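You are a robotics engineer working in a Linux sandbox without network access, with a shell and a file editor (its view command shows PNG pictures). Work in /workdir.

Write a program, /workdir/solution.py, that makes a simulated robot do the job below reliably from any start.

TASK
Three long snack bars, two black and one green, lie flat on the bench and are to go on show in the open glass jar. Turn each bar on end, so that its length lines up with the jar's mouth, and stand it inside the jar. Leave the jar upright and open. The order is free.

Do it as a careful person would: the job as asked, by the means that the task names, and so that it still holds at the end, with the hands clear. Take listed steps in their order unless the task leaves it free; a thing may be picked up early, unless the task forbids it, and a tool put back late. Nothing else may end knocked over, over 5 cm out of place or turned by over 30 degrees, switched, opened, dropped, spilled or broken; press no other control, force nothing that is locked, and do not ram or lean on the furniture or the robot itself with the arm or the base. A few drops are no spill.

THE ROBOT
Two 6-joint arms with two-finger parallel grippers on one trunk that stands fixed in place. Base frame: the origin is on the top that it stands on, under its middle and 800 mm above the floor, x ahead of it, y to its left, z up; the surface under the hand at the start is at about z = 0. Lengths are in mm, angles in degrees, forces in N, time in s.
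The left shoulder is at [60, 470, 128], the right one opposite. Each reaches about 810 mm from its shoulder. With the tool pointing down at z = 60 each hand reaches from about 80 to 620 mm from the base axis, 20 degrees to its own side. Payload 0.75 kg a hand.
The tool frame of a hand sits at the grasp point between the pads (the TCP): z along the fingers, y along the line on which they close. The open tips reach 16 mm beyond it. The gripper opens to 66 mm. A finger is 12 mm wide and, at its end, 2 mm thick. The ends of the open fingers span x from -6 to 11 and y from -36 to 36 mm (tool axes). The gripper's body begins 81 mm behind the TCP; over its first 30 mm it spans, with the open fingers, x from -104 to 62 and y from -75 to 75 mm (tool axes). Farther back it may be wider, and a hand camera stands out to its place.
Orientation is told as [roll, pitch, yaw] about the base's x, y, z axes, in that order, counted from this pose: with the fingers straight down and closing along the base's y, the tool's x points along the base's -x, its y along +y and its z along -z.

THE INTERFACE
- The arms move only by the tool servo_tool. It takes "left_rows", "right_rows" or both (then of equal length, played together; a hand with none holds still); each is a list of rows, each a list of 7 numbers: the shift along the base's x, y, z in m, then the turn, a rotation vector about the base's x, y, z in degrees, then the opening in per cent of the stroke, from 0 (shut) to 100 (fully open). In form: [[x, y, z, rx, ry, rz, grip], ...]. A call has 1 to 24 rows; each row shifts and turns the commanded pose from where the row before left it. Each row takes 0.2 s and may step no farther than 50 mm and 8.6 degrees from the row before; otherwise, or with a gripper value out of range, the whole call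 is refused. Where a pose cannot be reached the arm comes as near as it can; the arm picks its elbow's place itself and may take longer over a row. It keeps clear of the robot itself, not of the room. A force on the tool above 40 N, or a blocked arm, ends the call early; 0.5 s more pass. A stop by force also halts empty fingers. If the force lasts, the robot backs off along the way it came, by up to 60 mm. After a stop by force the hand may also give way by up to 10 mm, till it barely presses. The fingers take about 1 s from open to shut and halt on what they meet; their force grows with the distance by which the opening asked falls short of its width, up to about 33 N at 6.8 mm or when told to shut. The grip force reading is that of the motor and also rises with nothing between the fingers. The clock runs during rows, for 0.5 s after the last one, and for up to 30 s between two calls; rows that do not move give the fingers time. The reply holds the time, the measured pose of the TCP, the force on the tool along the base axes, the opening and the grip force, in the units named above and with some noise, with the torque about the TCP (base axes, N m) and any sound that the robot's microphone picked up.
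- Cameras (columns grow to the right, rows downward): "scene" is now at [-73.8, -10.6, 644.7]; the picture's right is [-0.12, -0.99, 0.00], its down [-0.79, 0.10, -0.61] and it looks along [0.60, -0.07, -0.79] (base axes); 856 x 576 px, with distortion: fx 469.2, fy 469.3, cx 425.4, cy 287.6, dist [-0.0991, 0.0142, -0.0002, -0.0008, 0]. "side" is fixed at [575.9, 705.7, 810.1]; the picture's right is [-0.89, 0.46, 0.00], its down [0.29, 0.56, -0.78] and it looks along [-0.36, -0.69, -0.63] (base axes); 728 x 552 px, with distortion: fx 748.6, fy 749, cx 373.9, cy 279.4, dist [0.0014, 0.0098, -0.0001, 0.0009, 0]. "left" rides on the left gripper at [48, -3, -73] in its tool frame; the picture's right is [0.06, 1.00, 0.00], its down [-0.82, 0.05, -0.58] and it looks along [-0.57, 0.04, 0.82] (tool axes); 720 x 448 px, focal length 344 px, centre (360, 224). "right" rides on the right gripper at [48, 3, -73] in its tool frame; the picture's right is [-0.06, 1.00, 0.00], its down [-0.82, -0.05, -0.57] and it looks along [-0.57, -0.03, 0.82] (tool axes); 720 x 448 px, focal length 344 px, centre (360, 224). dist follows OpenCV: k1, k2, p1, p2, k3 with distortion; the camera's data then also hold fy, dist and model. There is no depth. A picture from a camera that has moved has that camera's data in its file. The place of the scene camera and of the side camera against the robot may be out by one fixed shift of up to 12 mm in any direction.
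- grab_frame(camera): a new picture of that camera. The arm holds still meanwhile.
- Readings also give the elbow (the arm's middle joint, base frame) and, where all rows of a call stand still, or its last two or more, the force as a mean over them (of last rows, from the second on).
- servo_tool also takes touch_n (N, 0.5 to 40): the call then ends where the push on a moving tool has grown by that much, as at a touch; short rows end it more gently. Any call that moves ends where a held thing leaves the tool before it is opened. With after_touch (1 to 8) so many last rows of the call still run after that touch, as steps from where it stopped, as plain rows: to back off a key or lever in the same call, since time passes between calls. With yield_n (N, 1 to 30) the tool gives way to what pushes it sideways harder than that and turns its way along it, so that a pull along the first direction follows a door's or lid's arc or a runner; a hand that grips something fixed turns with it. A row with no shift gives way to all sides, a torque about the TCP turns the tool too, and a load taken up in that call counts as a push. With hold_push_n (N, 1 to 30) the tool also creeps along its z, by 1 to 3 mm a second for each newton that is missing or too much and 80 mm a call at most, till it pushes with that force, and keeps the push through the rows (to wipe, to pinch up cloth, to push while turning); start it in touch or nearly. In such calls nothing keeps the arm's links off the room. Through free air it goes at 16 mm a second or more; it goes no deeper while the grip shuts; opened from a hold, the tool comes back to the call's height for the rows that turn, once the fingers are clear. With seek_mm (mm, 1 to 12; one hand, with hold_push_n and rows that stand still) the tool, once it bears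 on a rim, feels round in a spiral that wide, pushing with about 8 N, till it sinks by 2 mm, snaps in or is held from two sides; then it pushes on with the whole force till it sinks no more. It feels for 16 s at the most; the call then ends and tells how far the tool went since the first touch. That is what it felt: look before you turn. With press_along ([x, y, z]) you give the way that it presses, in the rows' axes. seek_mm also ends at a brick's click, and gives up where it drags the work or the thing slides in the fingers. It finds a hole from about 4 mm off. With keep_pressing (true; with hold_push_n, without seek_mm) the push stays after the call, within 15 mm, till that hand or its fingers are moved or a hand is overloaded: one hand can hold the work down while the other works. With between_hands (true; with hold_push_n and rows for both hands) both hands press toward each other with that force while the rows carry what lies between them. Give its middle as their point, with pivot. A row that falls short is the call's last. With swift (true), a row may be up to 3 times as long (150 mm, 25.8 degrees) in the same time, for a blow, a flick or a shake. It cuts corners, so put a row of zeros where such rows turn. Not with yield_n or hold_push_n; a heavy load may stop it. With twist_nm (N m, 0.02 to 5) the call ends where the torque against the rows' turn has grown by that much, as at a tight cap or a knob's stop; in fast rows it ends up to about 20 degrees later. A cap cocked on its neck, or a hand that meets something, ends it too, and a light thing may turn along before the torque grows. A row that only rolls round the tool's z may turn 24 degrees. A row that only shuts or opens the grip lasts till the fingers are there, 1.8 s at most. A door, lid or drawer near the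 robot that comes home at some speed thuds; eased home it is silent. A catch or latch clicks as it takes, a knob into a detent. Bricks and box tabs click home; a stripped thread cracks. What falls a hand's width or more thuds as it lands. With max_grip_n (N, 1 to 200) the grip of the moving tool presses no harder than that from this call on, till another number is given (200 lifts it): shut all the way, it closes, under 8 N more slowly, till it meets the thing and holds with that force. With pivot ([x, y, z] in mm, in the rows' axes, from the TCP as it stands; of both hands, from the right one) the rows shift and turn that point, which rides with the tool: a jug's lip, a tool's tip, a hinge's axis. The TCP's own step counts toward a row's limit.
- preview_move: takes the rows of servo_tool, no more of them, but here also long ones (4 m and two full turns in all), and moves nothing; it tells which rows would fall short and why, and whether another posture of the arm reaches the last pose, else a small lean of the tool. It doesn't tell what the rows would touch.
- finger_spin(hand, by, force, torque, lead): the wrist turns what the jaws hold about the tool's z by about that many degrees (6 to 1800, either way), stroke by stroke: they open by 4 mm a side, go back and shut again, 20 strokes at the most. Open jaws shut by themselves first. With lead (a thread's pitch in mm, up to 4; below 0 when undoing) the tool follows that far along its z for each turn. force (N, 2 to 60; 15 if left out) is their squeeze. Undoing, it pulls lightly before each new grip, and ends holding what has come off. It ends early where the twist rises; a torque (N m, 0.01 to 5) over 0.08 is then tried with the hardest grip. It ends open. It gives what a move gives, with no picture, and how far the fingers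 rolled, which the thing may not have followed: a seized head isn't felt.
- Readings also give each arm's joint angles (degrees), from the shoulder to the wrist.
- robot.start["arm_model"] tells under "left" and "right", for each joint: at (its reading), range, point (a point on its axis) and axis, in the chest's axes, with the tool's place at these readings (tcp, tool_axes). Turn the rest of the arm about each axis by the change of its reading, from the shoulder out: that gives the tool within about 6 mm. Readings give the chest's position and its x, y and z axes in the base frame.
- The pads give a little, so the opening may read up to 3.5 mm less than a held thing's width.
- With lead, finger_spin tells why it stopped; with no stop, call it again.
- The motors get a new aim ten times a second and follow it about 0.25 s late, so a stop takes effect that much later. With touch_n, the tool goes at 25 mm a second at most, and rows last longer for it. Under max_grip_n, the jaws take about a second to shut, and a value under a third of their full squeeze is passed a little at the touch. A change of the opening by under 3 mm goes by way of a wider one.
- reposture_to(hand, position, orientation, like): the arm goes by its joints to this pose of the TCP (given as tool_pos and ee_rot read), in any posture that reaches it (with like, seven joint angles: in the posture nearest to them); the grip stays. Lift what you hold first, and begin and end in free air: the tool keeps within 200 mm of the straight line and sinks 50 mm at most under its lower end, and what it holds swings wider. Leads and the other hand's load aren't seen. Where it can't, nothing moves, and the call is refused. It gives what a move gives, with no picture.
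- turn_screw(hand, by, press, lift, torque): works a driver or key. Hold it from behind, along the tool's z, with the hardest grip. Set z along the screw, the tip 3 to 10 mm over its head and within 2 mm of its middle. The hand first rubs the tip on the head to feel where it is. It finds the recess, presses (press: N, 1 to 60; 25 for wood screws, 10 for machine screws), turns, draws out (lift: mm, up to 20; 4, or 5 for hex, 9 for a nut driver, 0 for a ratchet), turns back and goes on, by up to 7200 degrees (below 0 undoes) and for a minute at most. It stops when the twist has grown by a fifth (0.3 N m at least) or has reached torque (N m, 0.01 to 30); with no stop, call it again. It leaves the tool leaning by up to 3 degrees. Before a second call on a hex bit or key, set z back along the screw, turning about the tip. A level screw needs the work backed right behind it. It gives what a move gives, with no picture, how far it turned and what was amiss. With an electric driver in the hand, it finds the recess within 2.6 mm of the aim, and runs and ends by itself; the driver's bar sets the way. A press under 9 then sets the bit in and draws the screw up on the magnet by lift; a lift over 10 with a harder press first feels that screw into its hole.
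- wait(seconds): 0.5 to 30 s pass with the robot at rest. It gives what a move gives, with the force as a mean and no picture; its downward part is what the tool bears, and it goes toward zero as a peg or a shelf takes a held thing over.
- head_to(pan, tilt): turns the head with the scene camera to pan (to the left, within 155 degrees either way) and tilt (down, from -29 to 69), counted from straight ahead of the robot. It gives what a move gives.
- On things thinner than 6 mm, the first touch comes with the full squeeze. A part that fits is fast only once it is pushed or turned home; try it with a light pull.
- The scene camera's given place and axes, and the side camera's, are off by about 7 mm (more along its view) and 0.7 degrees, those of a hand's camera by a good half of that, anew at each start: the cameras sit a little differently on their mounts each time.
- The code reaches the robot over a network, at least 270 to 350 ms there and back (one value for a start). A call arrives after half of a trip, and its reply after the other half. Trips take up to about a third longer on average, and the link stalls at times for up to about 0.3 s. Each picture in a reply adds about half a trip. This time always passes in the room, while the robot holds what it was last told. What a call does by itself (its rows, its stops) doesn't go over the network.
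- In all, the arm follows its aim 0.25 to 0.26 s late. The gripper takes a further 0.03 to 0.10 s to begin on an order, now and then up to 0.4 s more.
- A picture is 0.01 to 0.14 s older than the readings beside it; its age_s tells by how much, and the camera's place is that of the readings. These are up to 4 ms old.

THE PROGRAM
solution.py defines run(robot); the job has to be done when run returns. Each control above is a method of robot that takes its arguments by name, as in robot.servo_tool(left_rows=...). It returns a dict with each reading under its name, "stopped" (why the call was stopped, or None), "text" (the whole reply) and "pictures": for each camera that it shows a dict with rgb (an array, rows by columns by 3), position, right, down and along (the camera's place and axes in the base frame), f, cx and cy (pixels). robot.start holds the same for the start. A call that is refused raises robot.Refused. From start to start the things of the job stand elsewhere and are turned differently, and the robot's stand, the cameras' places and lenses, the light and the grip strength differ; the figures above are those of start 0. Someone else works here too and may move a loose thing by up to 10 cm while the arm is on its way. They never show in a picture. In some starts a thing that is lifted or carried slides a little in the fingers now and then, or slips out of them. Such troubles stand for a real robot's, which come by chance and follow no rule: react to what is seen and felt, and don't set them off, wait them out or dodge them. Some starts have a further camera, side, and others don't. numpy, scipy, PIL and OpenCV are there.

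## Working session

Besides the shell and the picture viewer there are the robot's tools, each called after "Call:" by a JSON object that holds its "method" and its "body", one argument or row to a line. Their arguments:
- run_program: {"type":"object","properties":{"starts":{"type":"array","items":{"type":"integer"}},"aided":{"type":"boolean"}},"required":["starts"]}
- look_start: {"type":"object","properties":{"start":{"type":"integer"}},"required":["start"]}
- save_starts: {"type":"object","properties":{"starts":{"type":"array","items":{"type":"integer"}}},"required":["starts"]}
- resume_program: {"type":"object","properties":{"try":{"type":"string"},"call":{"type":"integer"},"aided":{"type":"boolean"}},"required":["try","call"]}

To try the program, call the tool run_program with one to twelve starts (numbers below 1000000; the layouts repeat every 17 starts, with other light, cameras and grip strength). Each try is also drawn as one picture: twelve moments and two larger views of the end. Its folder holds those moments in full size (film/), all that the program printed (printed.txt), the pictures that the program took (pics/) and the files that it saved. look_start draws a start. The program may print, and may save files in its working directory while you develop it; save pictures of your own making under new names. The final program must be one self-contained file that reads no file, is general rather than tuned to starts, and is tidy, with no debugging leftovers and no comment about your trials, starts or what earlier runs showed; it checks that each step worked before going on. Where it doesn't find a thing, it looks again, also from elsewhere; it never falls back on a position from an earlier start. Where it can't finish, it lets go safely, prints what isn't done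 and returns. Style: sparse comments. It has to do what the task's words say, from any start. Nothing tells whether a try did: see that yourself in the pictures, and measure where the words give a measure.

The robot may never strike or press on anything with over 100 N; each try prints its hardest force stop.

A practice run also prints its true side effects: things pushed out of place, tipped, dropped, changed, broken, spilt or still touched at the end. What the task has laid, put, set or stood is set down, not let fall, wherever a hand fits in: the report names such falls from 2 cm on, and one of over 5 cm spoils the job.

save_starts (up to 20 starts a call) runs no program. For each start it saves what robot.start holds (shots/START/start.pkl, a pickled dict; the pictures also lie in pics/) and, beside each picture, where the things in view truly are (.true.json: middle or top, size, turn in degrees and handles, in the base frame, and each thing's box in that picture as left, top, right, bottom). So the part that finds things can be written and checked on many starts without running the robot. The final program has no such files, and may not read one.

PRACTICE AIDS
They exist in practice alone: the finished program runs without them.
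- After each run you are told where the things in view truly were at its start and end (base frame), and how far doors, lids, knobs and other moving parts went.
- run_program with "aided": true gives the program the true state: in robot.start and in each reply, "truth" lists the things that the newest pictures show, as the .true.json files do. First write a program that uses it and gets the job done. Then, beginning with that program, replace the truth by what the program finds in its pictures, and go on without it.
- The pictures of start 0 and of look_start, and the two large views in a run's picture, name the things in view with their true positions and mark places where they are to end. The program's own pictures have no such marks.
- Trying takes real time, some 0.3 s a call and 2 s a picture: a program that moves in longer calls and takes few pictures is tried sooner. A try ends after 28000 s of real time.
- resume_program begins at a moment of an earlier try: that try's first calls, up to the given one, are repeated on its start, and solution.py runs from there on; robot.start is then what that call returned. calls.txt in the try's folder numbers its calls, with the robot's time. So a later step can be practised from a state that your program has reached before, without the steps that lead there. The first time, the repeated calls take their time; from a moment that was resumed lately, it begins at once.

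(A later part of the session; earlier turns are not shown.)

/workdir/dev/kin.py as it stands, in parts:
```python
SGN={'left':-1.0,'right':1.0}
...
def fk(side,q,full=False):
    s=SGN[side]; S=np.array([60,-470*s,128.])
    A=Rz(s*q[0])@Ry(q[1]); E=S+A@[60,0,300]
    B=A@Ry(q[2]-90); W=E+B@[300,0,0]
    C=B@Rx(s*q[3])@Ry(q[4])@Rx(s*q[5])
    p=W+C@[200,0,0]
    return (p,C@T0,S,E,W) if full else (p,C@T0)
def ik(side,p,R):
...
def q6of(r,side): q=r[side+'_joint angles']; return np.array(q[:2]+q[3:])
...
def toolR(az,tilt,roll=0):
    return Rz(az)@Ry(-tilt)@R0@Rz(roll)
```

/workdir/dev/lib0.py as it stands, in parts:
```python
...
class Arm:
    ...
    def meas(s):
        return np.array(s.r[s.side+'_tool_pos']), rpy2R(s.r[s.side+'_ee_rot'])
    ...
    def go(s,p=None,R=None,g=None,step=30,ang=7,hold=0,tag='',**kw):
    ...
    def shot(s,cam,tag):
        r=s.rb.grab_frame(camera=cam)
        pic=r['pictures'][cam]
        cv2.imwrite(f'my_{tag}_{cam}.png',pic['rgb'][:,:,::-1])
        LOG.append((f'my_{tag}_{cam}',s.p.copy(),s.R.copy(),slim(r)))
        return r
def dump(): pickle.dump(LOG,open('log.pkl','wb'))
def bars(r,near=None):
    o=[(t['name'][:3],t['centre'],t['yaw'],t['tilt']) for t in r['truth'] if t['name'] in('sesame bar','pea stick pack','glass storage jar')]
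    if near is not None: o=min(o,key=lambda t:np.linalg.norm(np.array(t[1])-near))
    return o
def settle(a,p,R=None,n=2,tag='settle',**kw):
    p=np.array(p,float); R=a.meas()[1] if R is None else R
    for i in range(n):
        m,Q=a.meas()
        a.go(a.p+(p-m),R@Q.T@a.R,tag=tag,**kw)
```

View /workdir/pics/z.png

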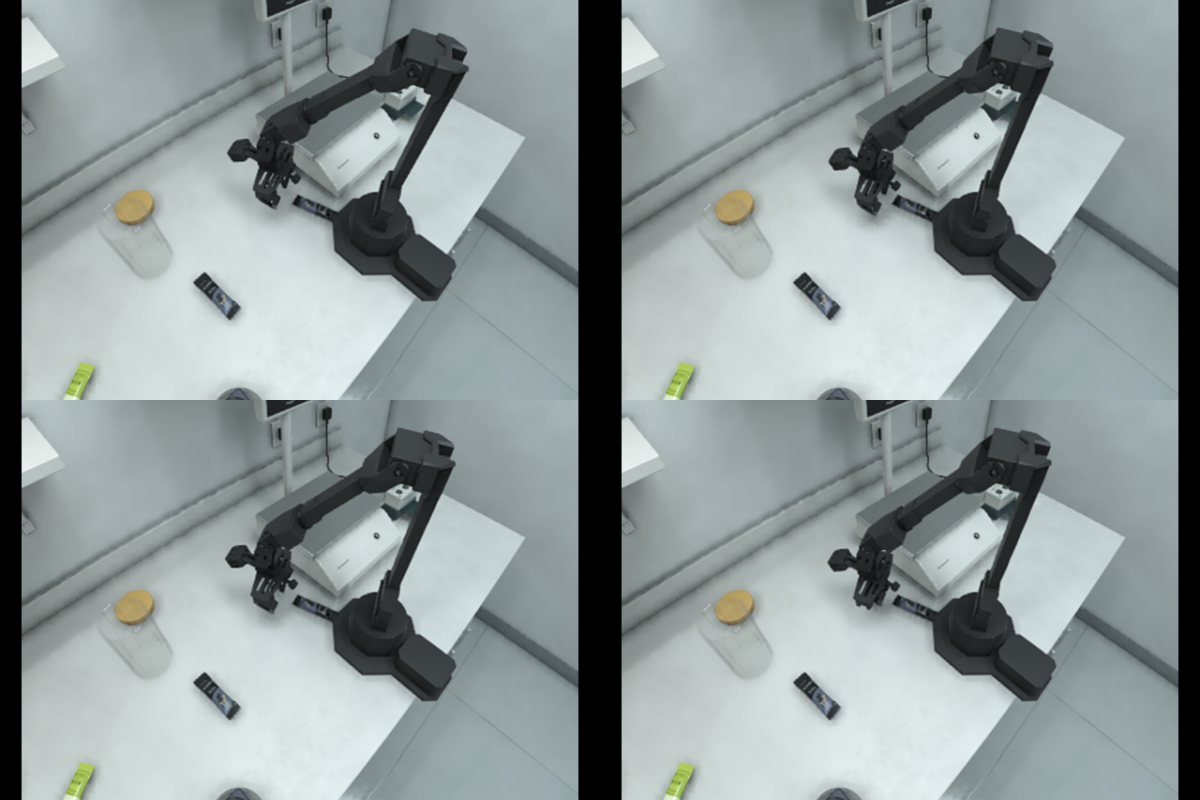

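```bash
cd /workdir/dev; cat >> lib0.py <<'E'
import builtins
_f=open('out.txt','w')
def print(*a): builtins.print(*a,file=_f,flush=True)
def barpose(a,near,cam='scene'):
    r=a.rb.grab_frame(camera=cam); t=bars(r,near); y=np.radians(t[2]+90); u=np.array([np.cos(y),np.sin(y),0]); c=np.array(t[1])
    if u@(c-[60,-470*SGN[a.side],10])<0: u=-u
    return c,u
def azi(u): return np.degrees(np.arctan2(u[1],u[0]))
E
cat > e3.py <<'E'
def run(robot):
    a=Arm(robot,'right')
    robot.head_to(pan=-35,tilt=52)
    c,u=barpose(a,[213,-105,10])
    R=toolR(azi(u),0)
    a.go(c+[0,0,200],R,tag='above')
    c,u=barpose(a,c); R=toolR(azi(u),0)
    a.go(c+[0,0,60],R,tag='above')
    for o in (62,35,25,18,10,4):
        c,u=barpose(a,c); R=toolR(azi(u),0)
        G=c-u*(62.5-o)
        a.go(G+[0,0,40],R,tag='above')
        settle(a,G+[0,0,10],R,tag=f'o{o}')
        a.go(g=0,hold=2,tag=f'shut{o}',max_grip_n=10); r=a.shot('right',f'shut{o}'); print(bars(r,c))
        a.go(g=80,hold=2,tag='open')
    c,u=barpose(a,c); R=toolR(azi(u),0)
    G=c-u*(62.5-12)
    settle(a,G+[0,0,10],R,tag=f'o')
    a.go(g=0,hold=2,tag=f'shut',max_grip_n=2)
    a.go(G+[0,0,125],step=15,tag='lift'); r=a.shot('scene','lift'); print(bars(r,c)); a.shot('right','lift')
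    for f in (1,1):
        a.go(hold=8,tag=f'f{f}',max_grip_n=f); r=a.shot('scene',f'f{f}'); print(bars(r,c))
    a.shot('right','end'); a.shot('side','end')
    dump()
E
cat lib0.py kin.py e3.py > ../solution.py
cat > /workdir/dev/last.sh <<'E'
cd /workdir/runs; d=$(ls -d * | tail -1); echo $d; sed -e 's/ q \[[^]]*\]//' $d/out.txt | cut -c1-200
E
```

```text
(no output)
```

Call:
{"method": "run_program", "body": {
  "starts": [0],
  "aided": true
}}

```text
start 0: the program ran to its end; ended at 81 s after 60 calls; force stops 0; side effects: sesame bar is still touched; picture: runs/005_start0/film.png
truly, at the start (base frame, mm): sesame bar middle [213.0, -105.0, 10.0], turned -85.0 degrees; glass storage jar middle [394.0, -43.0, 82.0], turned 170.0 degrees; pea stick pack middle [247.0, 219.0, 10.0], turned -143.0 degrees; sesame bar middle [293.0, -361.0, 10.0], turned 106.0 degrees; stock card middle [586.0, 530.0, 430.0], turned -90.0 degrees; purple tub lid middle [370.0, 364.0, 64.0], turned -90.0 degrees; green tub lid middle [230.0, 364.0, 64.0], turned -90.0 degrees; ink pad middle [606.0, 375.0, 438.0], turned -90.0 degrees; sweet scoop middle [300.0, 499.0, 21.0], turned 2.0 degrees; tub with the purple lid middle [370.0, 364.0, 33.0], turned -90.0 degrees; tub with the green lid middle [230.0, 364.0, 33.0], turned -90.0 degrees; tongs middle [326.0, 590.0, 15.0], turned 0.0 degrees; spray bottle middle [440.0, 750.0, 135.0], turned 0.0 degrees; tub with the white lid middle [606.0, 220.0, 463.0], turned -90.0 degrees; white tub lid middle [606.0, 220.0, 494.0], turned -90.0 degrees; steel mixing bowl middle [580.0, 394.0, 40.0], turned -90.0 degrees
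truly, at the end (base frame, mm): sesame bar middle [98.0, -151.0, 63.0], turned -55.0 degrees; glass storage jar middle [394.0, -43.0, 82.0], turned 170.0 degrees; pea stick pack middle [247.0, 219.0, 10.0], turned -143.0 degrees; sesame bar middle [293.0, -361.0, 10.0], turned 106.0 degrees; stock card middle [586.0, 530.0, 430.0], turned -90.0 degrees; purple tub lid middle [370.0, 364.0, 64.0], turned -90.0 degrees; green tub lid middle [230.0, 364.0, 64.0], turned -90.0 degrees; ink pad middle [606.0, 375.0, 438.0], turned -90.0 degrees; sweet scoop middle [300.0, 499.0, 21.0], turned 2.0 degrees; tub with the purple lid middle [370.0, 364.0, 33.0], turned -90.0 degrees; tub with the green lid middle [230.0, 364.0, 33.0], turned -90.0 degrees; tongs middle [326.0, 590.0, 15.0], turned 0.0 degrees; spray bottle middle [440.0, 750.0, 135.0], turned 0.0 degrees; tub with the white lid middle [606.0, 220.0, 463.0], turned -90.0 degrees; white tub lid middle [606.0, 220.0, 494.0], turned -90.0 degrees; steel mixing bowl middle [580.0, 394.0, 40.0], turned -90.0 degrees
```

```bash
sh /workdir/dev/last.sh | grep -v -e ^above -e ^open
```

```text
005_start0
o62 t 10.0 cmd [ 151.1 -156.7   23.6] err [-0.7 -2.2  6.6] rot [ 0.4 -0.5 -0.1] F [0.5, 1.3, 4.8] w 65.8 0.0 None
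o62 t 11.2 cmd [ 152.2 -158.9   13.4] err [-2.1 -2.8  5.3] rot [ 0.8 -0.6  0. ] F [-1.9, -2.0, 2.7] w 65.8 0.1 None
shut62 t 15.0 cmd [ 152.2 -158.9   13.4] err [-2.3 -2.6  4.1] rot [ 0.6 -0.5  0. ] F [-1.7, -5.1, 1.9] w 33.6 7.9 None
('ses', [138.0, -161.0, 10.0], -76.0, 0)
o35 t 20.2 cmd [ 111.9 -164.6   23.6] err [-1.7 -2.3  6.3] rot [ 0.9 -0.5 -0.4] F [-0.4, 1.5, 5.4] w 52.3 0.0 None
o35 t 21.2 cmd [ 113.1 -165.4   13.7] err [-2.3 -4.3  5. ] rot [ 0.6 -0.4  0.2] F [-1.5, -2.9, 5.4] w 52.3 0.0 None
shut35 t 23.9 cmd [ 113.1 -165.4   13.7] err [-1.7 -4.3  4. ] rot [ 0.5 -0.4  0.1] F [-1.0, 0.9, 5.5] w 35.7 8.3 None
('ses', [138.0, -160.0, 10.0], -77.0, 0)
o25 t 29.0 cmd [ 103.1 -160.9   26.6] err [-2.2 -1.9  6.1] rot [ 0.5 -0.5  0. ] F [0.7, 1.3, 5.0] w 52.7 0.0 None
o25 t 30.0 cmd [ 103.7 -166.5   13.9] err [-1.9 -1.2  5.8] rot [ 0.8 -0.5  0.1] F [-0.6, 1.9, 5.2] w 52.7 0.1 None
shut25 t 32.9 cmd [ 103.7 -166.5   13.9] err [-1.8 -2.2  4.2] rot [ 0.5 -0.6  0.1] F [0.8, 3.1, 6.5] w 35.9 8.7 None
('ses', [138.0, -158.0, 10.0], -79.0, 0)
o18 t 38.5 cmd [  95.8 -158.6   26.1] err [-1.5 -2.9  6.2] rot [ 0.7 -0.5 -0.2] F [1.0, 1.9, 5.3] w 53.0 0.0 None
o18 t 39.5 cmd [  95.9 -163.6   13.8] err [-2.4 -2.2  6. ] rot [ 0.8 -0.6 -0.1] F [-0.8, 2.7, 6.0] w 53.0 0.0 None
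shut18 t 42.2 cmd [  95.9 -163.6   13.8] err [-2.4 -2.9  3.7] rot [ 0.7 -0.4 -0.1] F [-0.3, 4.5, 4.8] w 35.9 8.6 None
('ses', [138.0, -156.0, 12.0], -81.0, 3)
o10 t 47.2 cmd [  87.6 -157.5   26.2] err [-1.4 -1.9  6.7] rot [ 0.5 -0.4  0. ] F [0.4, 1.3, 6.4] w 52.9 0.1 None
o10 t 48.2 cmd [  87.7 -163.2   13.3] err [-1.9 -1.9  5.8] rot [ 0.8 -0.7  0.1] F [-0.7, 1.9, 5.0] w 52.9 0.1 None
shut10 t 50.9 cmd [  87.7 -163.2   13.3] err [-1.6 -2.3  4.1] rot [ 0.6 -0.5  0. ] F [1.7, 3.3, 5.5] w 35.8 8.1 None
('ses', [138.0, -155.0, 10.0], -83.0, 0)
o4 t 56.0 cmd [  81.2 -153.4   26.8] err [-1.8 -3.5  6.1] rot [ 0.4 -0.5  0.3] F [-1.4, 0.0, 5.0] w 52.8 0.0 None
o4 t 57.1 cmd [  81.9 -158.6   13.9] err [-2.4  0.6 10.8] rot [ 1.5 -0.5  0.3] F [-0.9, 0.7, 17.4] w 52.7 1.5 None
shut4 t 61.8 cmd [  81.9 -158.6   13.9] err [-2.2 -1.6  6. ] rot [ 1.  -0.5  0.2] F [-1.5, -4.7, 4.1] w 0.0 18.4 None
('ses', [139.0, -138.0, 19.0], -87.0, 17)
o t 66.0 cmd [  89.2 -147.9   15.3] err [-2.8 -6.2  2.7] rot [ 0.4 -0.4 -0.2] F [-1.7, -10.8, -0.1] w 52.5 0.1 None
o t 67.1 cmd [  89.6 -144.1   17.3] err [-2.4 -6.3  2.6] rot [ 0.2 -0.4  0.1] F [-2.1, -11.4, 0.5] w 52.5 0.2 None
shut t 70.3 cmd [  89.6 -144.1   17.3] err [-2.2 -4.2  2.2] rot [ 0.4 -0.3  0.2] F [-0.7, 0.7, 3.8] w 36.8 3.9 None
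lift t 72.7 cmd [  86.8 -150.4  135. ] err [-2.1 -5.4 -8.7] rot [-1.4 -0.1  0.1] F [1.5, 1.1, -8.1] w 33.6 1.2 None
('ses', [102.0, -150.0, 62.0], -57.0, 72)
f1 t 76.4 cmd [  86.8 -150.4  135. ] err [-1.8 -4.8 -6.7] rot [-1.3 -0.2  0.2] F [1.3, 1.3, -6.8] w 33.0 2.4 None
('ses', [100.0, -151.0, 62.0], -56.0, 75)
f1 t 79.7 cmd [  86.8 -150.4  135. ] err [-2.  -4.2 -5.8] rot [-1.1 -0.2  0.2] F [-0.4, 2.6, -5.8] w 32.8 2.2 None
('ses', [98.0, -151.0, 63.0], -55.0, 77)
```

```bash
cd /workdir/dev; cat >> kin.py <<'E'
def move(a,p,R,g=None,step=30,ang=7,tag='',**kw):
    p=np.array(p,float)
    if g is not None: a.g=g
    q0=q6of(a.r,a.side); s=[q for q in ik(a.side,p,R) if q[4]>0]
    if not s: raise RuntimeError(f'no ik {p}')
    q1=s[0]
    n=max(1,int(np.ceil(max(np.linalg.norm(p-a.p)/step,1.3*np.abs(q1-q0).max()/ang))))
    E=fk(a.side,q0)[1].T@a.R; e=Rot.from_matrix(E).as_rotvec()
    rows=[]; P0=a.p.copy(); Pp,Rp=a.p,a.R
    for i in range(1,n+1):
        t=i/n; P=P0+(p-P0)*t; Q=fk(a.side,q0+(q1-q0)*t)[1]@Rot.from_rotvec(e*(1-t)).as_matrix()
        rows.append(list((P-Pp)/1000)+list(np.degrees(Rot.from_matrix(Q@Rp.T).as_rotvec()))+[a.g]); Pp,Rp=P,Q
    a.p,a.R=Pp,Rp
    for i in range(0,n,24): r=a.rows(rows[i:i+24],tag,**kw)
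    return r
def vec(az): return np.array([np.cos(np.radians(az)),np.sin(np.radians(az)),0])
def full(r,near):
    t=[t for t in r['truth'] if t['name'] in('sesame bar','pea stick pack')]
    return min(t,key=lambda t:np.linalg.norm(np.array(t['centre'])-near))
E
cat > e4.py <<'E'
def run(robot):
    a=Arm(robot,'right'); Z=np.array([0,0,1.])
    robot.head_to(pan=-20,tilt=55)
    r=robot.grab_frame(camera='scene'); B=bars(r)
    todo=[np.array(b[1]) for b in B if b[0]=='ses']
    for k,c in enumerate(todo):
        c,u=barpose(a,c)
        move(a,[a.p[0],a.p[1],260],a.R if k else toolR(40,0),tag='up')
        move(a,c+[0,0,230],toolR(azi(u),0),g=100,tag='above')
        c,u=barpose(a,c); R=toolR(azi(u),0); G=c-u*(62.5-10)
        move(a,G+[0,0,100],R,tag='above'); a.shot('right',f'{k}a')
        a.go(G+[0,0,35],R,tag='above'); a.shot('right',f'{k}b')
        settle(a,G+[0,0,10],R,tag=f'o'); a.shot('right',f'{k}c')
        a.go(g=0,hold=2,tag=f'shut',max_grip_n=2); a.shot('right',f'{k}d')
        a.go(G+u*40+[0,0,135],toolR(azi(u),-10),step=15,tag='lift'); r=a.shot('scene',f'{k}e'); print(full(r,a.p)); a.shot('right',f'{k}e')
        a.go(hold=3,tag='firm',max_grip_n=15); r=a.shot('right',f'{k}f'); print(full(r,a.p))
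        r=robot.grab_frame(camera='scene'); J=np.array([b[1] for b in bars(r) if b[0]=='gla'][0])*[1,1,0]
        az=azi(J-[60,-470,0])-35; h=vec(az); R=toolR(az,15,180)
        move(a,[a.p[0],a.p[1],300],a.R,tag='up')
        move(a,J-h*60+Z*310,R,tag='tojar'); r=a.shot('right',f'{k}g'); print(full(r,a.p))
        a.go(J+h*(10-10*k)+Z*305,R,tag='over'); settle(a,J+h*(10-10*k)+Z*305,R,n=1); r=a.shot('right',f'{k}h'); print(full(r,a.p)); a.shot('scene',f'{k}h')
        for z in (240,195,170,155):
            a.go([a.p[0],a.p[1],z],step=10,tag=f'in{z}'); r=a.shot('right',f'{k}i{z}'); print(full(r,a.p),bars(r,J+82*Z))
        a.shot('scene',f'{k}j'); a.shot('side',f'{k}j')
        a.go(g=62,hold=3,tag='rel'); r=a.shot('right',f'{k}k'); print(bars(r))
        a.go(a.p+Z*100,tag='out'); r=a.shot('right',f'{k}l'); print(bars(r)); a.shot('scene',f'{k}l')
    dump()
E
cat lib0.py kin.py e4.py > ../solution.py
```

```text
(no output)
```

Call:
{"method": "run_program", "body": {
  "starts": [4],
  "aided": true
}}

```text
start 4: the program ran to its end; ended at 115 s after 87 calls; force stops 0; side effects: none; picture: runs/006_start4/film.png
truly, at the start (base frame, mm): sesame bar middle [176.0, -141.0, 10.0], turned 120.0 degrees; glass storage jar middle [320.0, -23.0, 82.0], turned -117.0 degrees; pea stick pack middle [278.0, 184.0, 10.0], turned -151.0 degrees; sesame bar middle [415.0, -388.0, 10.0], turned 76.0 degrees; purple tub lid middle [370.0, 367.0, 64.0], turned -90.0 degrees; green tub lid middle [230.0, 367.0, 64.0], turned -90.0 degrees; sweet scoop middle [300.0, 502.0, 21.0], turned 2.0 degrees; ink pad middle [606.0, 375.0, 438.0], turned -90.0 degrees; tub with the purple lid middle [370.0, 367.0, 33.0], turned -90.0 degrees; tub with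 the green lid middle [230.0, 367.0, 33.0], turned -90.0 degrees; tongs middle [326.0, 590.0, 15.0], turned 0.0 degrees; spray bottle middle [440.0, 750.0, 135.0], turned 0.0 degrees; steel mixing bowl middle [580.0, 397.0, 40.0], turned -90.0 degrees; tub with the white lid middle [606.0, 220.0, 463.0], turned -90.0 degrees; white tub lid middle [606.0, 220.0, 494.0], turned -90.0 degrees; top drawer middle [241.0, 548.0, -112.0], slid to 0.0 (shut 0.0, open 695.0)
truly, at the end (base frame, mm): sesame bar middle [306.0, -35.0, 51.0], turned -30.0 degrees; glass storage jar middle [305.0, -35.0, 82.0], turned -118.0 degrees; pea stick pack middle [278.0, 184.0, 10.0], turned -151.0 degrees; sesame bar middle [356.0, -435.0, 10.0], turned -84.0 degrees; purple tub lid middle [370.0, 367.0, 64.0], turned -90.0 degrees; green tub lid middle [230.0, 367.0, 64.0], turned -90.0 degrees; sweet scoop middle [300.0, 502.0, 21.0], turned 2.0 degrees; ink pad middle [606.0, 375.0, 438.0], turned -90.0 degrees; tub with the purple lid middle [370.0, 367.0, 33.0], turned -90.0 degrees; tub with the green lid middle [230.0, 367.0, 33.0], turned -90.0 degrees; lid middle [550.0, -80.0, 13.0], turned -90.0 degrees; tongs middle [326.0, 590.0, 15.0], turned 0.0 degrees; spray bottle middle [440.0, 750.0, 135.0], turned 0.0 degrees; steel mixing bowl middle [580.0, 397.0, 40.0], turned -90.0 degrees; tub with the white lid middle [606.0, 220.0, 463.0], turned -90.0 degrees; white tub lid middle [606.0, 220.0, 494.0], turned -90.0 degrees
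truly, parts that move: top drawer slides from 0 (shut) to 695 (open) mm: 0 at the start, 0 to 0 on the way, 0 at the end; shop scale tare button slides from 0 (shut) to 2 (open) mm: -0 at the start, -0 to -0 on the way, -0 at the end
```

```bash
sh /workdir/dev/last.sh | grep -v -e ^above -e ^up | sed -e "s/'size': [^]]*\], //" -e "s/'name': //"
```

```text
006_start4
o t 13.2 cmd [ 132.4 -164.4   13.3] err [-2.7 -2.6  6.1] rot [ 0.7 -0.   0.2] F [0.6, 1.3, 5.7] w 66.1 0.1 None
o t 14.2 cmd [ 133.2 -164.6   13.9] err [-3.  -2.8  4.5] rot [0.7 0.  0.3] F [-1.1, -0.3, 4.1] w 66.1 0.0 None
shut t 18.4 cmd [ 133.2 -164.6   13.9] err [-3.2 -2.8  3.6] rot [ 0.7 -0.  -0.1] F [1.2, 2.8, 3.4] w 33.8 2.8 None
lift t 21.7 cmd [ 165.2 -147.2  145. ] err [-3.7 -5.4 -7.6] rot [-1.1  0.2 -0. ] F [-2.6, -3.3, -7.4] w 33.8 2.5 None
{'sesame bar', 'centre': [204.0, -127.0, 118.0], 'yaw': 122.0, 'tilt': 14, 'foot_top_z': [93.0, 143.0]}
firm t 24.4 cmd [ 165.2 -147.2  145. ] err [-3.7 -5.1 -7. ] rot [-0.9  0.3 -0.1] F [-0.9, -0.8, -6.5] w 33.0 15.7 None
{'sesame bar', 'centre': [204.0, -127.0, 118.0], 'yaw': 122.0, 'tilt': 15, 'foot_top_z': [92.0, 144.0]}
tojar t 33.2 cmd [265.5 -48.2 310. ] err [-31.9 -33.9  -3.1] rot [  4.5  11.3 -51.1] F [-6.6, -16.4, -11.2] w 33.0 14.9 None
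tojar t 36.0 cmd [265.5 -48.2 310. ] err [-1.1 -4.6 -0.9] rot [-1.9  0.9 -0.8] F [-7.4, -18.7, -12.0] w 33.0 15.9 None
{'sesame bar', 'centre': [221.0, -78.0, 284.0], 'yaw': -63.0, 'tilt': 17, 'foot_top_z': [256.0, 312.0]}
over t 38.0 cmd [329.1 -18.8 305. ] err [-11.9  -6.1  -0.4] rot [-1.6  0.8 -0.2] F [-5.4, -8.7, -4.5] w 33.2 16.0 None
settle t 39.0 cmd [341.  -12.7 305.4] err [-18.8 -11.1  -2.9] rot [-2.9  1.3 -0.5] F [-4.7, -6.1, -1.7] w 33.0 15.1 None
{'sesame bar', 'centre': [279.0, -49.0, 277.0], 'yaw': -63.0, 'tilt': 18, 'foot_top_z': [248.0, 306.0]}
in240 t 42.4 cmd [341.  -12.7 240. ] err [-15.3  -7.  -18.8] rot [-4.6  2.  -0.3] F [12.1, 25.2, 8.3] w 33.0 15.9 None
{'sesame bar', 'centre': [282.0, -46.0, 197.0], 'yaw': -63.0, 'tilt': 17, 'foot_top_z': [169.0, 225.0]} ('gla', [320.0, -23.0, 82.0], -117.0, 0)
in195 t 44.7 cmd [341.  -12.7 195. ] err [-16.1  -9.2 -14.7] rot [-4.   1.8 -0.2] F [10.0, 21.4, 6.7] w 33.3 15.9 None
{'sesame bar', 'centre': [279.0, -48.0, 174.0], 'yaw': -63.0, 'tilt': 1, 'foot_top_z': [162.0, 186.0]} ('gla', [320.0, -23.0, 82.0], -117.0, 0)
in170 t 46.7 cmd [341.  -12.7 170. ] err [-16.8 -10.4 -13.2] rot [-3.9  1.8 -0.3] F [9.4, 20.7, 6.4] w 33.3 15.6 None
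{'sesame bar', 'centre': [283.0, -46.0, 175.0], 'yaw': -64.0, 'tilt': 27, 'foot_top_z': [137.0, 213.0]} ('gla', [320.0, -23.0, 82.0], -117.0, 0)
in155 t 48.5 cmd [341.  -12.7 155. ] err [-17.  -10.6 -11.1] rot [-3.7  1.7 -0.3] F [9.1, 16.5, 5.1] w 33.3 15.9 None
{'sesame bar', 'centre': [288.0, -43.0, 172.0], 'yaw': -64.0, 'tilt': 37, 'foot_top_z': [125.0, 218.0]} ('gla', [320.0, -23.0, 82.0], -117.0, 0)
rel t 51.9 cmd [341.  -12.7 155. ] err [-17.7 -10.7 -11.7] rot [-3.5  1.9 -0.3] F [6.1, 13.4, 2.6] w 41.2 0.0 None
[('ses', [321.0, -24.0, 52.0], -29.0, 47), ('gla', [320.0, -24.0, 82.0], -117.0, 0), ('pea', [278.0, 184.0, 10.0], -151.0, 0), ('ses', [415.0, -388.0, 10.0], 76.0, 0)]
out t 54.1 cmd [341.  -12.7 255. ] err [-17.5 -11.2  -2.9] rot [-2.4  1.1 -0.4] F [-10.8, -20.5, -11.9] w 41.1 0.1 None
[('ses', [321.0, -24.0, 51.0], -29.0, 47), ('gla', [320.0, -23.0, 82.0], -117.0, 0), ('pea', [278.0, 184.0, 10.0], -151.0, 0), ('ses', [415.0, -388.0, 10.0], 76.0, 0)]
o t 71.2 cmd [ 382.  -364.1   12.6] err [-23.3 -13.1   3.7] rot [ 0.7 -0.7 -0.3] F [-15.0, -5.6, 8.3] w 66.0 0.1 None
o t 72.2 cmd [ 387.4 -362.2   16.3] err [-23.  -12.7   1.6] rot [ 0.8 -0.6 -0.2] F [-10.6, -3.6, 3.2] w 66.0 0.0 None
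shut t 76.3 cmd [ 387.4 -362.2   16.3] err [-20.8 -11.8   2.3] rot [ 0.7 -0.9 -0.2] F [-11.8, -1.9, 1.2] w 33.8 3.2 None
lift t 80.1 cmd [ 402.9 -385.   145. ] err [-20.  -10.1  -8.5] rot [ 0.4  0.6 -0.4] F [3.5, -0.9, 2.6] w 21.6 0.1 stopped in row 9 (right hand): the held thing left the tool; the commanded pose is now
{'sesame bar', 'centre': [389.0, -395.0, 64.0], 'yaw': 142.0, 'tilt': 82, 'foot_top_z': [-1.0, 130.0]}
firm t 82.8 cmd [ 402.9 -385.   145. ] err [-20.2 -10.   -8.8] rot [ 0.4  0.6 -0.4] F [3.7, 0.4, 3.5] w 0.2 25.5 None
{'sesame bar', 'centre': [356.0, -435.0, 10.0], 'yaw': -84.0, 'tilt': 180, 'foot_top_z': [0.0, 20.0]}
tojar t 91.8 cmd [265.5 -48.2 310. ] err [ 12.4 -87.8 -11.2] rot [  3.4   8.  -49.8] F [-7.2, -12.5, -8.9] w 0.2 25.7 None
tojar t 94.0 cmd [265.5 -48.2 310. ] err [-17.8 -10.7 -10.5] rot [-1.6  0.4 -0.9] F [-5.3, -17.0, -10.1] w 0.2 25.8 None
{'sesame bar', 'centre': [321.0, -24.0, 51.0], 'yaw': -29.0, 'tilt': 47, 'foot_top_z': [-1.0, 104.0]}
over t 95.9 cmd [320. -23. 305.] err [-18.6  -8.7 -10.6] rot [-1.3 -0.  -0.5] F [-10.4, -21.2, -15.8] w 0.2 25.2 None
settle t 97.0 cmd [338.6 -14.3 315.6] err [-18.5  -7.5 -10.3] rot [-1.5  0.2 -0.5] F [-7.6, -14.4, -9.6] w 0.2 25.5 None
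{'sesame bar', 'centre': [321.0, -24.0, 51.0], 'yaw': -29.0, 'tilt': 47, 'foot_top_z': [-1.0, 104.0]}
in240 t 100.5 cmd [338.6 -14.3 240. ] err [-16.3  -5.1 -27.6] rot [-3.3  1.1 -0.2] F [12.0, 23.8, 7.9] w 0.2 26.4 None
{'sesame bar', 'centre': [321.0, -24.0, 51.0], 'yaw': -29.0, 'tilt': 47, 'foot_top_z': [-1.0, 104.0]} ('gla', [320.0, -23.0, 82.0], -117.0, 0)
in195 t 102.8 cmd [338.6 -14.3 195. ] err [-17.2  -6.3 -26.5] rot [-3.   1.2 -0.2] F [10.0, 20.6, 3.9] w 0.2 25.7 None
{'sesame bar', 'centre': [321.0, -24.0, 51.0], 'yaw': -29.0, 'tilt': 47, 'foot_top_z': [-1.0, 104.0]} ('gla', [320.0, -23.0, 82.0], -117.0, 0)
in170 t 104.8 cmd [338.6 -14.3 170. ] err [-17.8  -7.9 -24.9] rot [-2.9  1.2 -0.2] F [9.6, 18.4, 3.6] w 0.2 25.9 None
{'sesame bar', 'centre': [321.0, -24.0, 51.0], 'yaw': -29.0, 'tilt': 47, 'foot_top_z': [-1.0, 104.0]} ('gla', [320.0, -23.0, 82.0], -117.0, 0)
in155 t 106.5 cmd [338.6 -14.3 155. ] err [-18.   -8.5 -21.6] rot [-2.6  1.  -0.2] F [8.1, 16.2, 3.9] w 0.2 26.1 None
{'sesame bar', 'centre': [321.0, -24.0, 51.0], 'yaw': -29.0, 'tilt': 47, 'foot_top_z': [-1.0, 104.0]} ('gla', [320.0, -23.0, 82.0], -117.0, 0)
rel t 111.2 cmd [338.6 -14.3 155. ] err [-18.3  -8.6 -21.1] rot [-2.3  0.8 -0.6] F [0.7, 1.3, -4.9] w 37.8 0.1 None
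[('ses', [315.0, -30.0, 52.0], -27.0, 48), ('gla', [314.0, -30.0, 82.0], -115.0, 0), ('pea', [278.0, 184.0, 10.0], -151.0, 0), ('ses', [356.0, -435.0, 10.0], -84.0, 180)]
out t 113.4 cmd [338.6 -14.3 255. ] err [-18.3  -8.5 -15.9] rot [-1.7  0.4 -0.6] F [-9.1, -16.4, -10.4] w 40.3 0.0 None
[('ses', [306.0, -35.0, 51.0], -30.0, 47), ('gla', [305.0, -35.0, 82.0], -118.0, 0), ('pea', [278.0, 184.0, 10.0], -151.0, 0), ('ses', [356.0, -435.0, 10.0], -84.0, 180)]
```

```bash
cd /workdir/runs/006_start4; grep -e "left the tool" -e tojar out.txt | cut -c1-500; python3 -c "
import cv2,numpy as np,glob
ims=[cv2.resize(cv2.imread(f'my_{k}_right.png'),None,fx=.7,fy=.7,interpolation=cv2.INTER_AREA) for k in ('0c','0d','0e','1c','1d','1e','0h','0i195','0l')]
cv2.imwrite('/workdir/pics/z.png',np.vstack([np.hstack(ims[k:k+3]) for k in (0,3,6)]))
"
```

```text
tojar t 33.2 cmd [265.5 -48.2 310. ] err [-31.9 -33.9  -3.1] rot [  4.5  11.3 -51.1] F [-6.6, -16.4, -11.2] w 33.0 14.9 q [67.9, 13.6, 0.0, 56.9, -4.6, 105.6, -86.4] None
tojar t 36.0 cmd [265.5 -48.2 310. ] err [-1.1 -4.6 -0.9] rot [-1.9  0.9 -0.8] F [-7.4, -18.7, -12.0] w 33.0 15.9 q [68.3, 19.2, 0.0, 49.0, -10.6, 102.8, -139.1] None
lift t 80.1 cmd [ 402.9 -385.   145. ] err [-20.  -10.1  -8.5] rot [ 0.4  0.6 -0.4] F [3.5, -0.9, 2.6] w 21.6 0.1 q [10.2, 3.7, 0.0, 103.9, 4.7, 82.1, 23.6] stopped in row 9 (right hand): the held thing left the tool; the commanded pose is now the measured one
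tojar t 91.8 cmd [265.5 -48.2 310. ] err [ 12.4 -87.8 -11.2] rot [  3.4   8.  -49.8] F [-7.2, -12.5, -8.9] w 0.2 25.7 q [60.4, 6.9, 0.0, 68.1, -7.1, 101.1, -95.8] None
tojar t 94.0 cmd [265.5 -48.2 310. ] err [-17.8 -10.7 -10.5] rot [-1.6  0.4 -0.9] F [-5.3, -17.0, -10.1] w 0.2 25.8 q [70.3, 14.7, 0.0, 57.7, -11.1, 98.4, -136.3] None
```

View /workdir/pics/z.png

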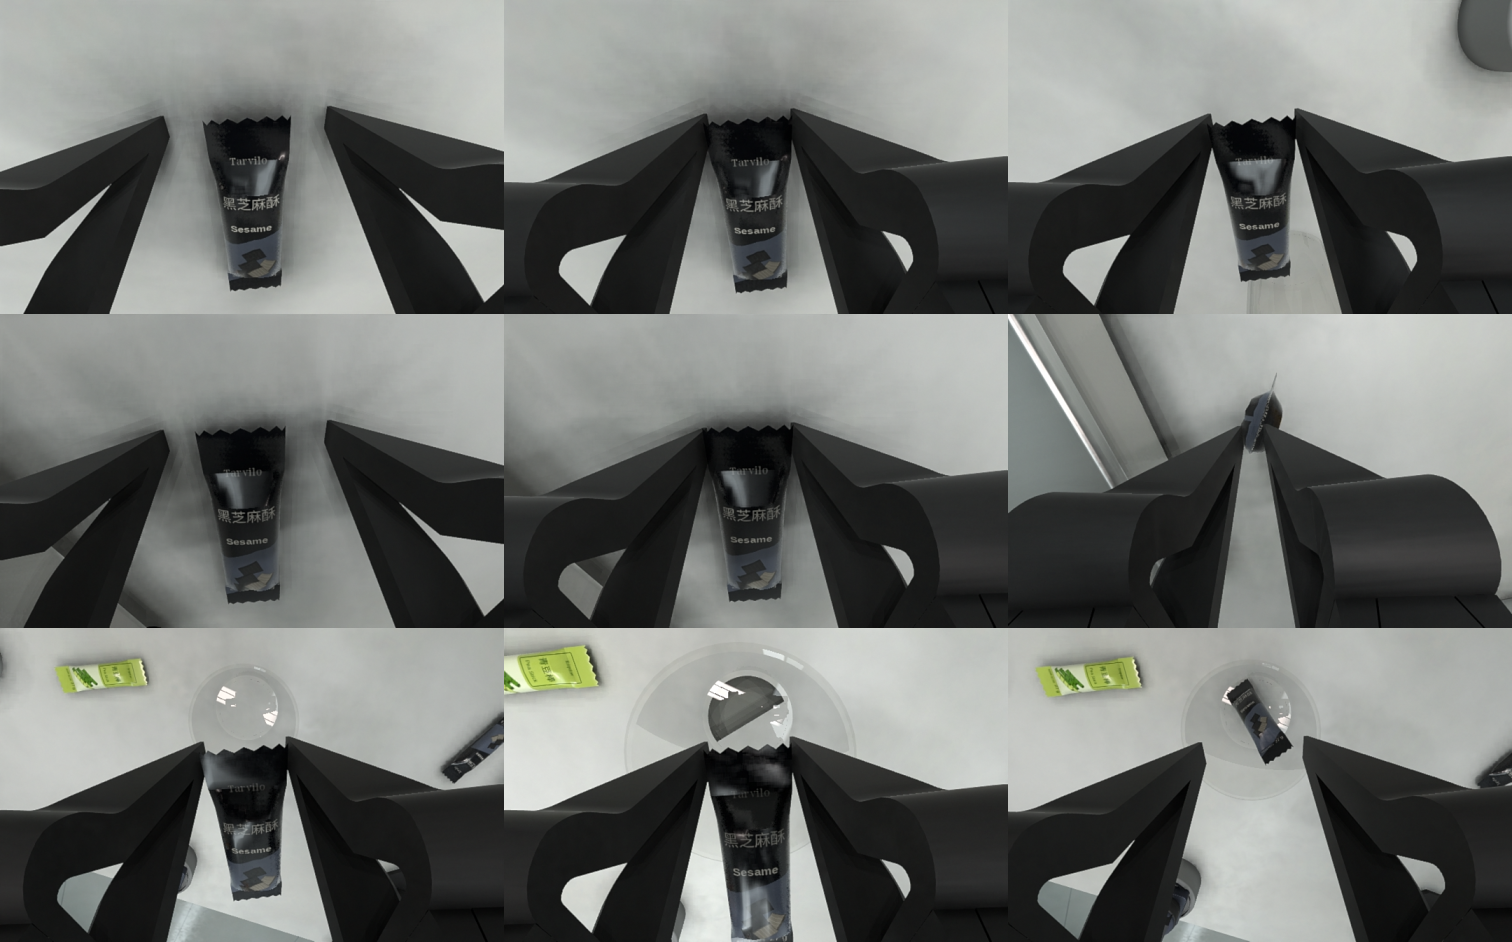

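```bash
cd /workdir/dev; cat >> kin.py <<'E'
Z=np.array([0,0,1.])
def mv(a,p,R=None,g=None,step=30,ang=7,tag='',hold=0,joint=True,**kw):
    a.p,a.R=a.meas()
    R=a.R if R is None else R
    if not joint: return a.go(p,R,g=g,step=step,ang=ang,tag=tag,hold=hold,**kw)
    return move(a,p,R,g,step,ang,tag,**kw)
def pinchR(u,e,sx):
    z=u*np.cos(np.radians(e))-Z*np.sin(np.radians(e)); x=np.cross(Z,u)*sx
    return np.c_[x,np.cross(z,x),z]
E
cat > e5.py <<'E'
def run(robot):
    a=Arm(robot,'right')
    robot.head_to(pan=-25,tilt=60)
    c,u=barpose(a,[176,-141,10])
    mv(a,c+[0,0,200],toolR(azi(u),0),tag='above')
    for k,(e,f) in enumerate([(42,10),(38,33),(50,20)]):
        c,u=barpose(a,c); E=c-u*62.5
        sx=min((1,-1),key=lambda s:np.abs(ik('right',E+Z*20,pinchR(u,e,s))[0][[3,5]]).max() if ik('right',E+Z*20,pinchR(u,e,s)) else 999)
        R=pinchR(u,e,sx); z=R[:,2]; up=R[:,1]*np.sign(R[2,1])
        w=24
        tcp=lambda tip: tip-16*z+up*w/2
        T=E*[1,1,0]-u*14
        mv(a,tcp(T+Z*80),R,g=100*w/66,tag='pre'); a.shot('right',f'{k}a')
        mv(a,tcp(T+Z*20),R,tag='pre');mv(a,tcp(T+Z*12),R,tag='pre')
        r=a.go(a.p-Z*24,step=2,tag='touch',touch_n=4); a.shot('right',f'{k}b')
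        a.p,a.R=a.meas()
        a.go(a.p+u*28,step=4,tag='slide'); r=a.shot('right',f'{k}c'); print(full(r,c))
        a.go(g=0,hold=1,tag='shut',max_grip_n=f); r=a.shot('right',f'{k}d'); print(full(r,c))
        a.go(a.p+Z*90,step=10,tag='lift'); r=a.shot('right',f'{k}e'); print(full(r,c)); a.shot('scene',f'{k}e'); a.shot('side',f'{k}e')
        a.go(hold=10,tag='firm',max_grip_n=200); r=a.shot('right',f'{k}f'); print(full(r,c))
        a.go(a.p-Z*75,step=10,tag='lower'); a.go(g=100*w/66,hold=2,tag='open'); a.go(a.p-u*40+Z*15,tag='back')
        mv(a,a.p+Z*100,tag='up')
    dump()
E
cat lib0.py kin.py e5.py > ../solution.py
```

```text
(no output)
```

Call:
{"method": "run_program", "body": {
  "starts": [4],
  "aided": true
}}

```text
start 4: the program crashed; ended at 5 s after 5 calls; force stops 0; side effects: none; picture: runs/007_start4/film.png
truly, at the start (base frame, mm): sesame bar middle [176.0, -141.0, 10.0], turned 120.0 degrees; glass storage jar middle [320.0, -23.0, 82.0], turned -117.0 degrees; pea stick pack middle [278.0, 184.0, 10.0], turned -151.0 degrees; sesame bar middle [415.0, -388.0, 10.0], turned 76.0 degrees; purple tub lid middle [370.0, 367.0, 64.0], turned -90.0 degrees; green tub lid middle [230.0, 367.0, 64.0], turned -90.0 degrees; sweet scoop middle [300.0, 502.0, 21.0], turned 2.0 degrees; ink pad middle [606.0, 375.0, 438.0], turned -90.0 degrees; tub with the purple lid middle [370.0, 367.0, 33.0], turned -90.0 degrees; tub with the green lid middle [230.0, 367.0, 33.0], turned -90.0 degrees; tongs middle [326.0, 590.0, 15.0], turned 0.0 degrees; spray bottle middle [440.0, 750.0, 135.0], turned 0.0 degrees; steel mixing bowl middle [580.0, 397.0, 40.0], turned -90.0 degrees; tub with the white lid middle [606.0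, 220.0, 463.0], turned -90.0 degrees; white tub lid middle [606.0, 220.0, 494.0], turned -90.0 degrees; top drawer middle [241.0, 548.0, -112.0], slid to 0.0 (shut 0.0, open 695.0)
truly, at the end (base frame, mm): sesame bar middle [176.0, -141.0, 10.0], turned 120.0 degrees; glass storage jar middle [320.0, -23.0, 82.0], turned -117.0 degrees; pea stick pack middle [278.0, 184.0, 10.0], turned -151.0 degrees; sesame bar middle [415.0, -388.0, 10.0], turned 76.0 degrees; purple tub lid middle [370.0, 367.0, 64.0], turned -90.0 degrees; green tub lid middle [230.0, 367.0, 64.0], turned -90.0 degrees; sweet scoop middle [300.0, 502.0, 21.0], turned 2.0 degrees; ink pad middle [606.0, 375.0, 438.0], turned -90.0 degrees; tub with the purple lid middle [370.0, 367.0, 33.0], turned -90.0 degrees; tub with the green lid middle [230.0, 367.0, 33.0], turned -90.0 degrees; tongs middle [326.0, 590.0, 15.0], turned 0.0 degrees; spray bottle middle [440.0, 750.0, 135.0], turned 0.0 degrees; steel mixing bowl middle [580.0, 397.0, 40.0], turned -90.0 degrees; tub with the white lid middle [606.0, 220.0, 463.0], turned -90.0 degrees; lid middle [550.0, -80.0, 13.0], turned -90.0 degrees; white tub lid middle [606.0, 220.0, 494.0], turned -90.0 degrees
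truly, parts that move: top drawer slides from 0 (shut) to 695 (open) mm: 0 at the start, 0 to 0 on the way, 0 at the end
Traceback (most recent call last):
  File "solution.py", line 135, in run
    mv(a,tcp(T+Z*80),R,g=100*w/66,tag='pre'); a.shot('right',f'{k}a')
    ~~^^^^^^^^^^^^^^^^^^^^^^^^^^^^^^^^^^^^^^
  File "solution.py", line 119, in mv
    return move(a,p,R,g,step,ang,tag,**kw)
  File "solution.py", line 108, in move
    for i in range(0,n,24): r=a.rows(rows[i:i+24],tag,**kw)
                              ~~~~~~^^^^^^^^^^^^^^^^^^^^^^^
  File "solution.py", line 20, in rows
    s.r=s.rb.servo_tool(**{s.side+'_rows':rows},**kw)
        ~~~~~~~~~~~~~~~^^^^^^^^^^^^^^^^^^^^^^^^^^^^^^
Refused: row 8 steps farther than a row can; nothing moved
```

```bash
sh /workdir/dev/last.sh | grep -v -e ^above -e ^up -e ^back -e ^open -e ^lower | sed -e "s/'size': [^]]*\], //" -e "s/'name': //"; cd /workdir/runs; cd $(ls -d * | tail -1); python3 -c "
import cv2,numpy as np,glob
ims=[cv2.resize(cv2.imread(f'my_{k}_right.png'),None,fx=.7,fy=.7,interpolation=cv2.INTER_AREA) for k in ('0a','0b','0c','0d','0e','0f','1c','1d','1f')]
cv2.imwrite('/workdir/pics/z.png',np.vstack([np.hstack(ims[k:k+3]) for k in (0,3,6)]))
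"
```

```text
007_start4[ WARN:0@0.021] global loadsave.cpp:275 findDecoder imread_('my_0a_right.png'): can't open/read file: check file path/integrity
Traceback (most recent call last):
  File "<string>", line 3, in <module>
    ims=[cv2.resize(cv2.imread(f'my_{k}_right.png'),None,fx=.7,fy=.7,interpolation=cv2.INTER_AREA) for k in ('0a','0b','0c','0d','0e','0f','1c','1d','1f')]
         ~~~~~~~~~~^^^^^^^^^^^^^^^^^^^^^^^^^^^^^^^^^^^^^^^^^^^^^^^^^^^^^^^^^^^^^^^^^^^^^^^^^^^^^^^
cv2.error: OpenCV(4.12.0) /io/opencv/modules/imgproc/src/resize.cpp:4208: error: (-215:Assertion failed) !ssize.empty() in function 'resize'
```

View /workdir/pics/z.png

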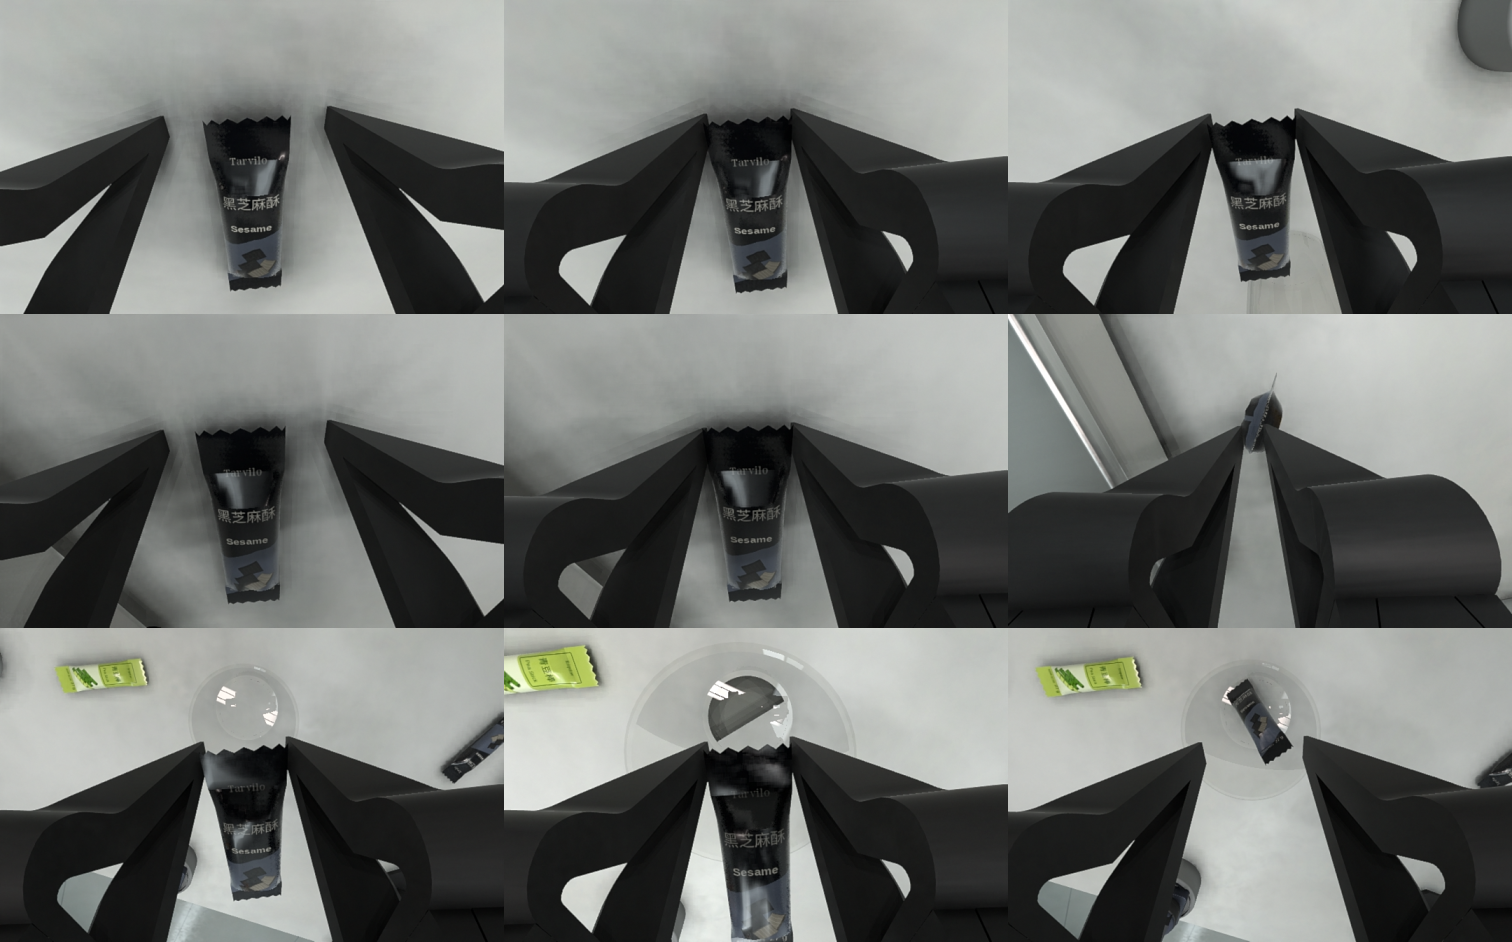

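```bash
cd /workdir/dev; sed -i 's/1.3\*np.abs(q1-q0).max()\/ang/np.abs(q1-q0).sum()*0.85\/ang/' kin.py; cat lib0.py kin.py e5.py > ../solution.py
cat > mont.py <<'E'
import sys,cv2,numpy as np,glob,os
# mont.py dir scale cols names...
d=sys.argv[1]
if d=='last': d=sorted(glob.glob('/workdir/runs/*'))[-1]
elif not os.path.isdir(d): d=glob.glob(f'/workdir/runs/{d}*')[0]
s=float(sys.argv[2]); n=int(sys.argv[3]); ims=[]
for k in sys.argv[4:]:
    for f in sorted(glob.glob(f'{d}/my_{k}.png')+glob.glob(f'{d}/{k}.png')+glob.glob(f'{d}/pics/{k}.png')):
        im=cv2.resize(cv2.imread(f),(int(720*s),int(448*s)),interpolation=cv2.INTER_AREA)
        cv2.putText(im,os.path.basename(f)[:-4],(3,14),0,.5,(0,0,255),1); ims.append(im)
while len(ims)%n: ims.append(ims[0]*0)
cv2.imwrite('/workdir/pics/z.png',np.vstack([np.hstack(ims[k:k+n]) for k in range(0,len(ims),n)]))
E
```

```text
(no output)
```

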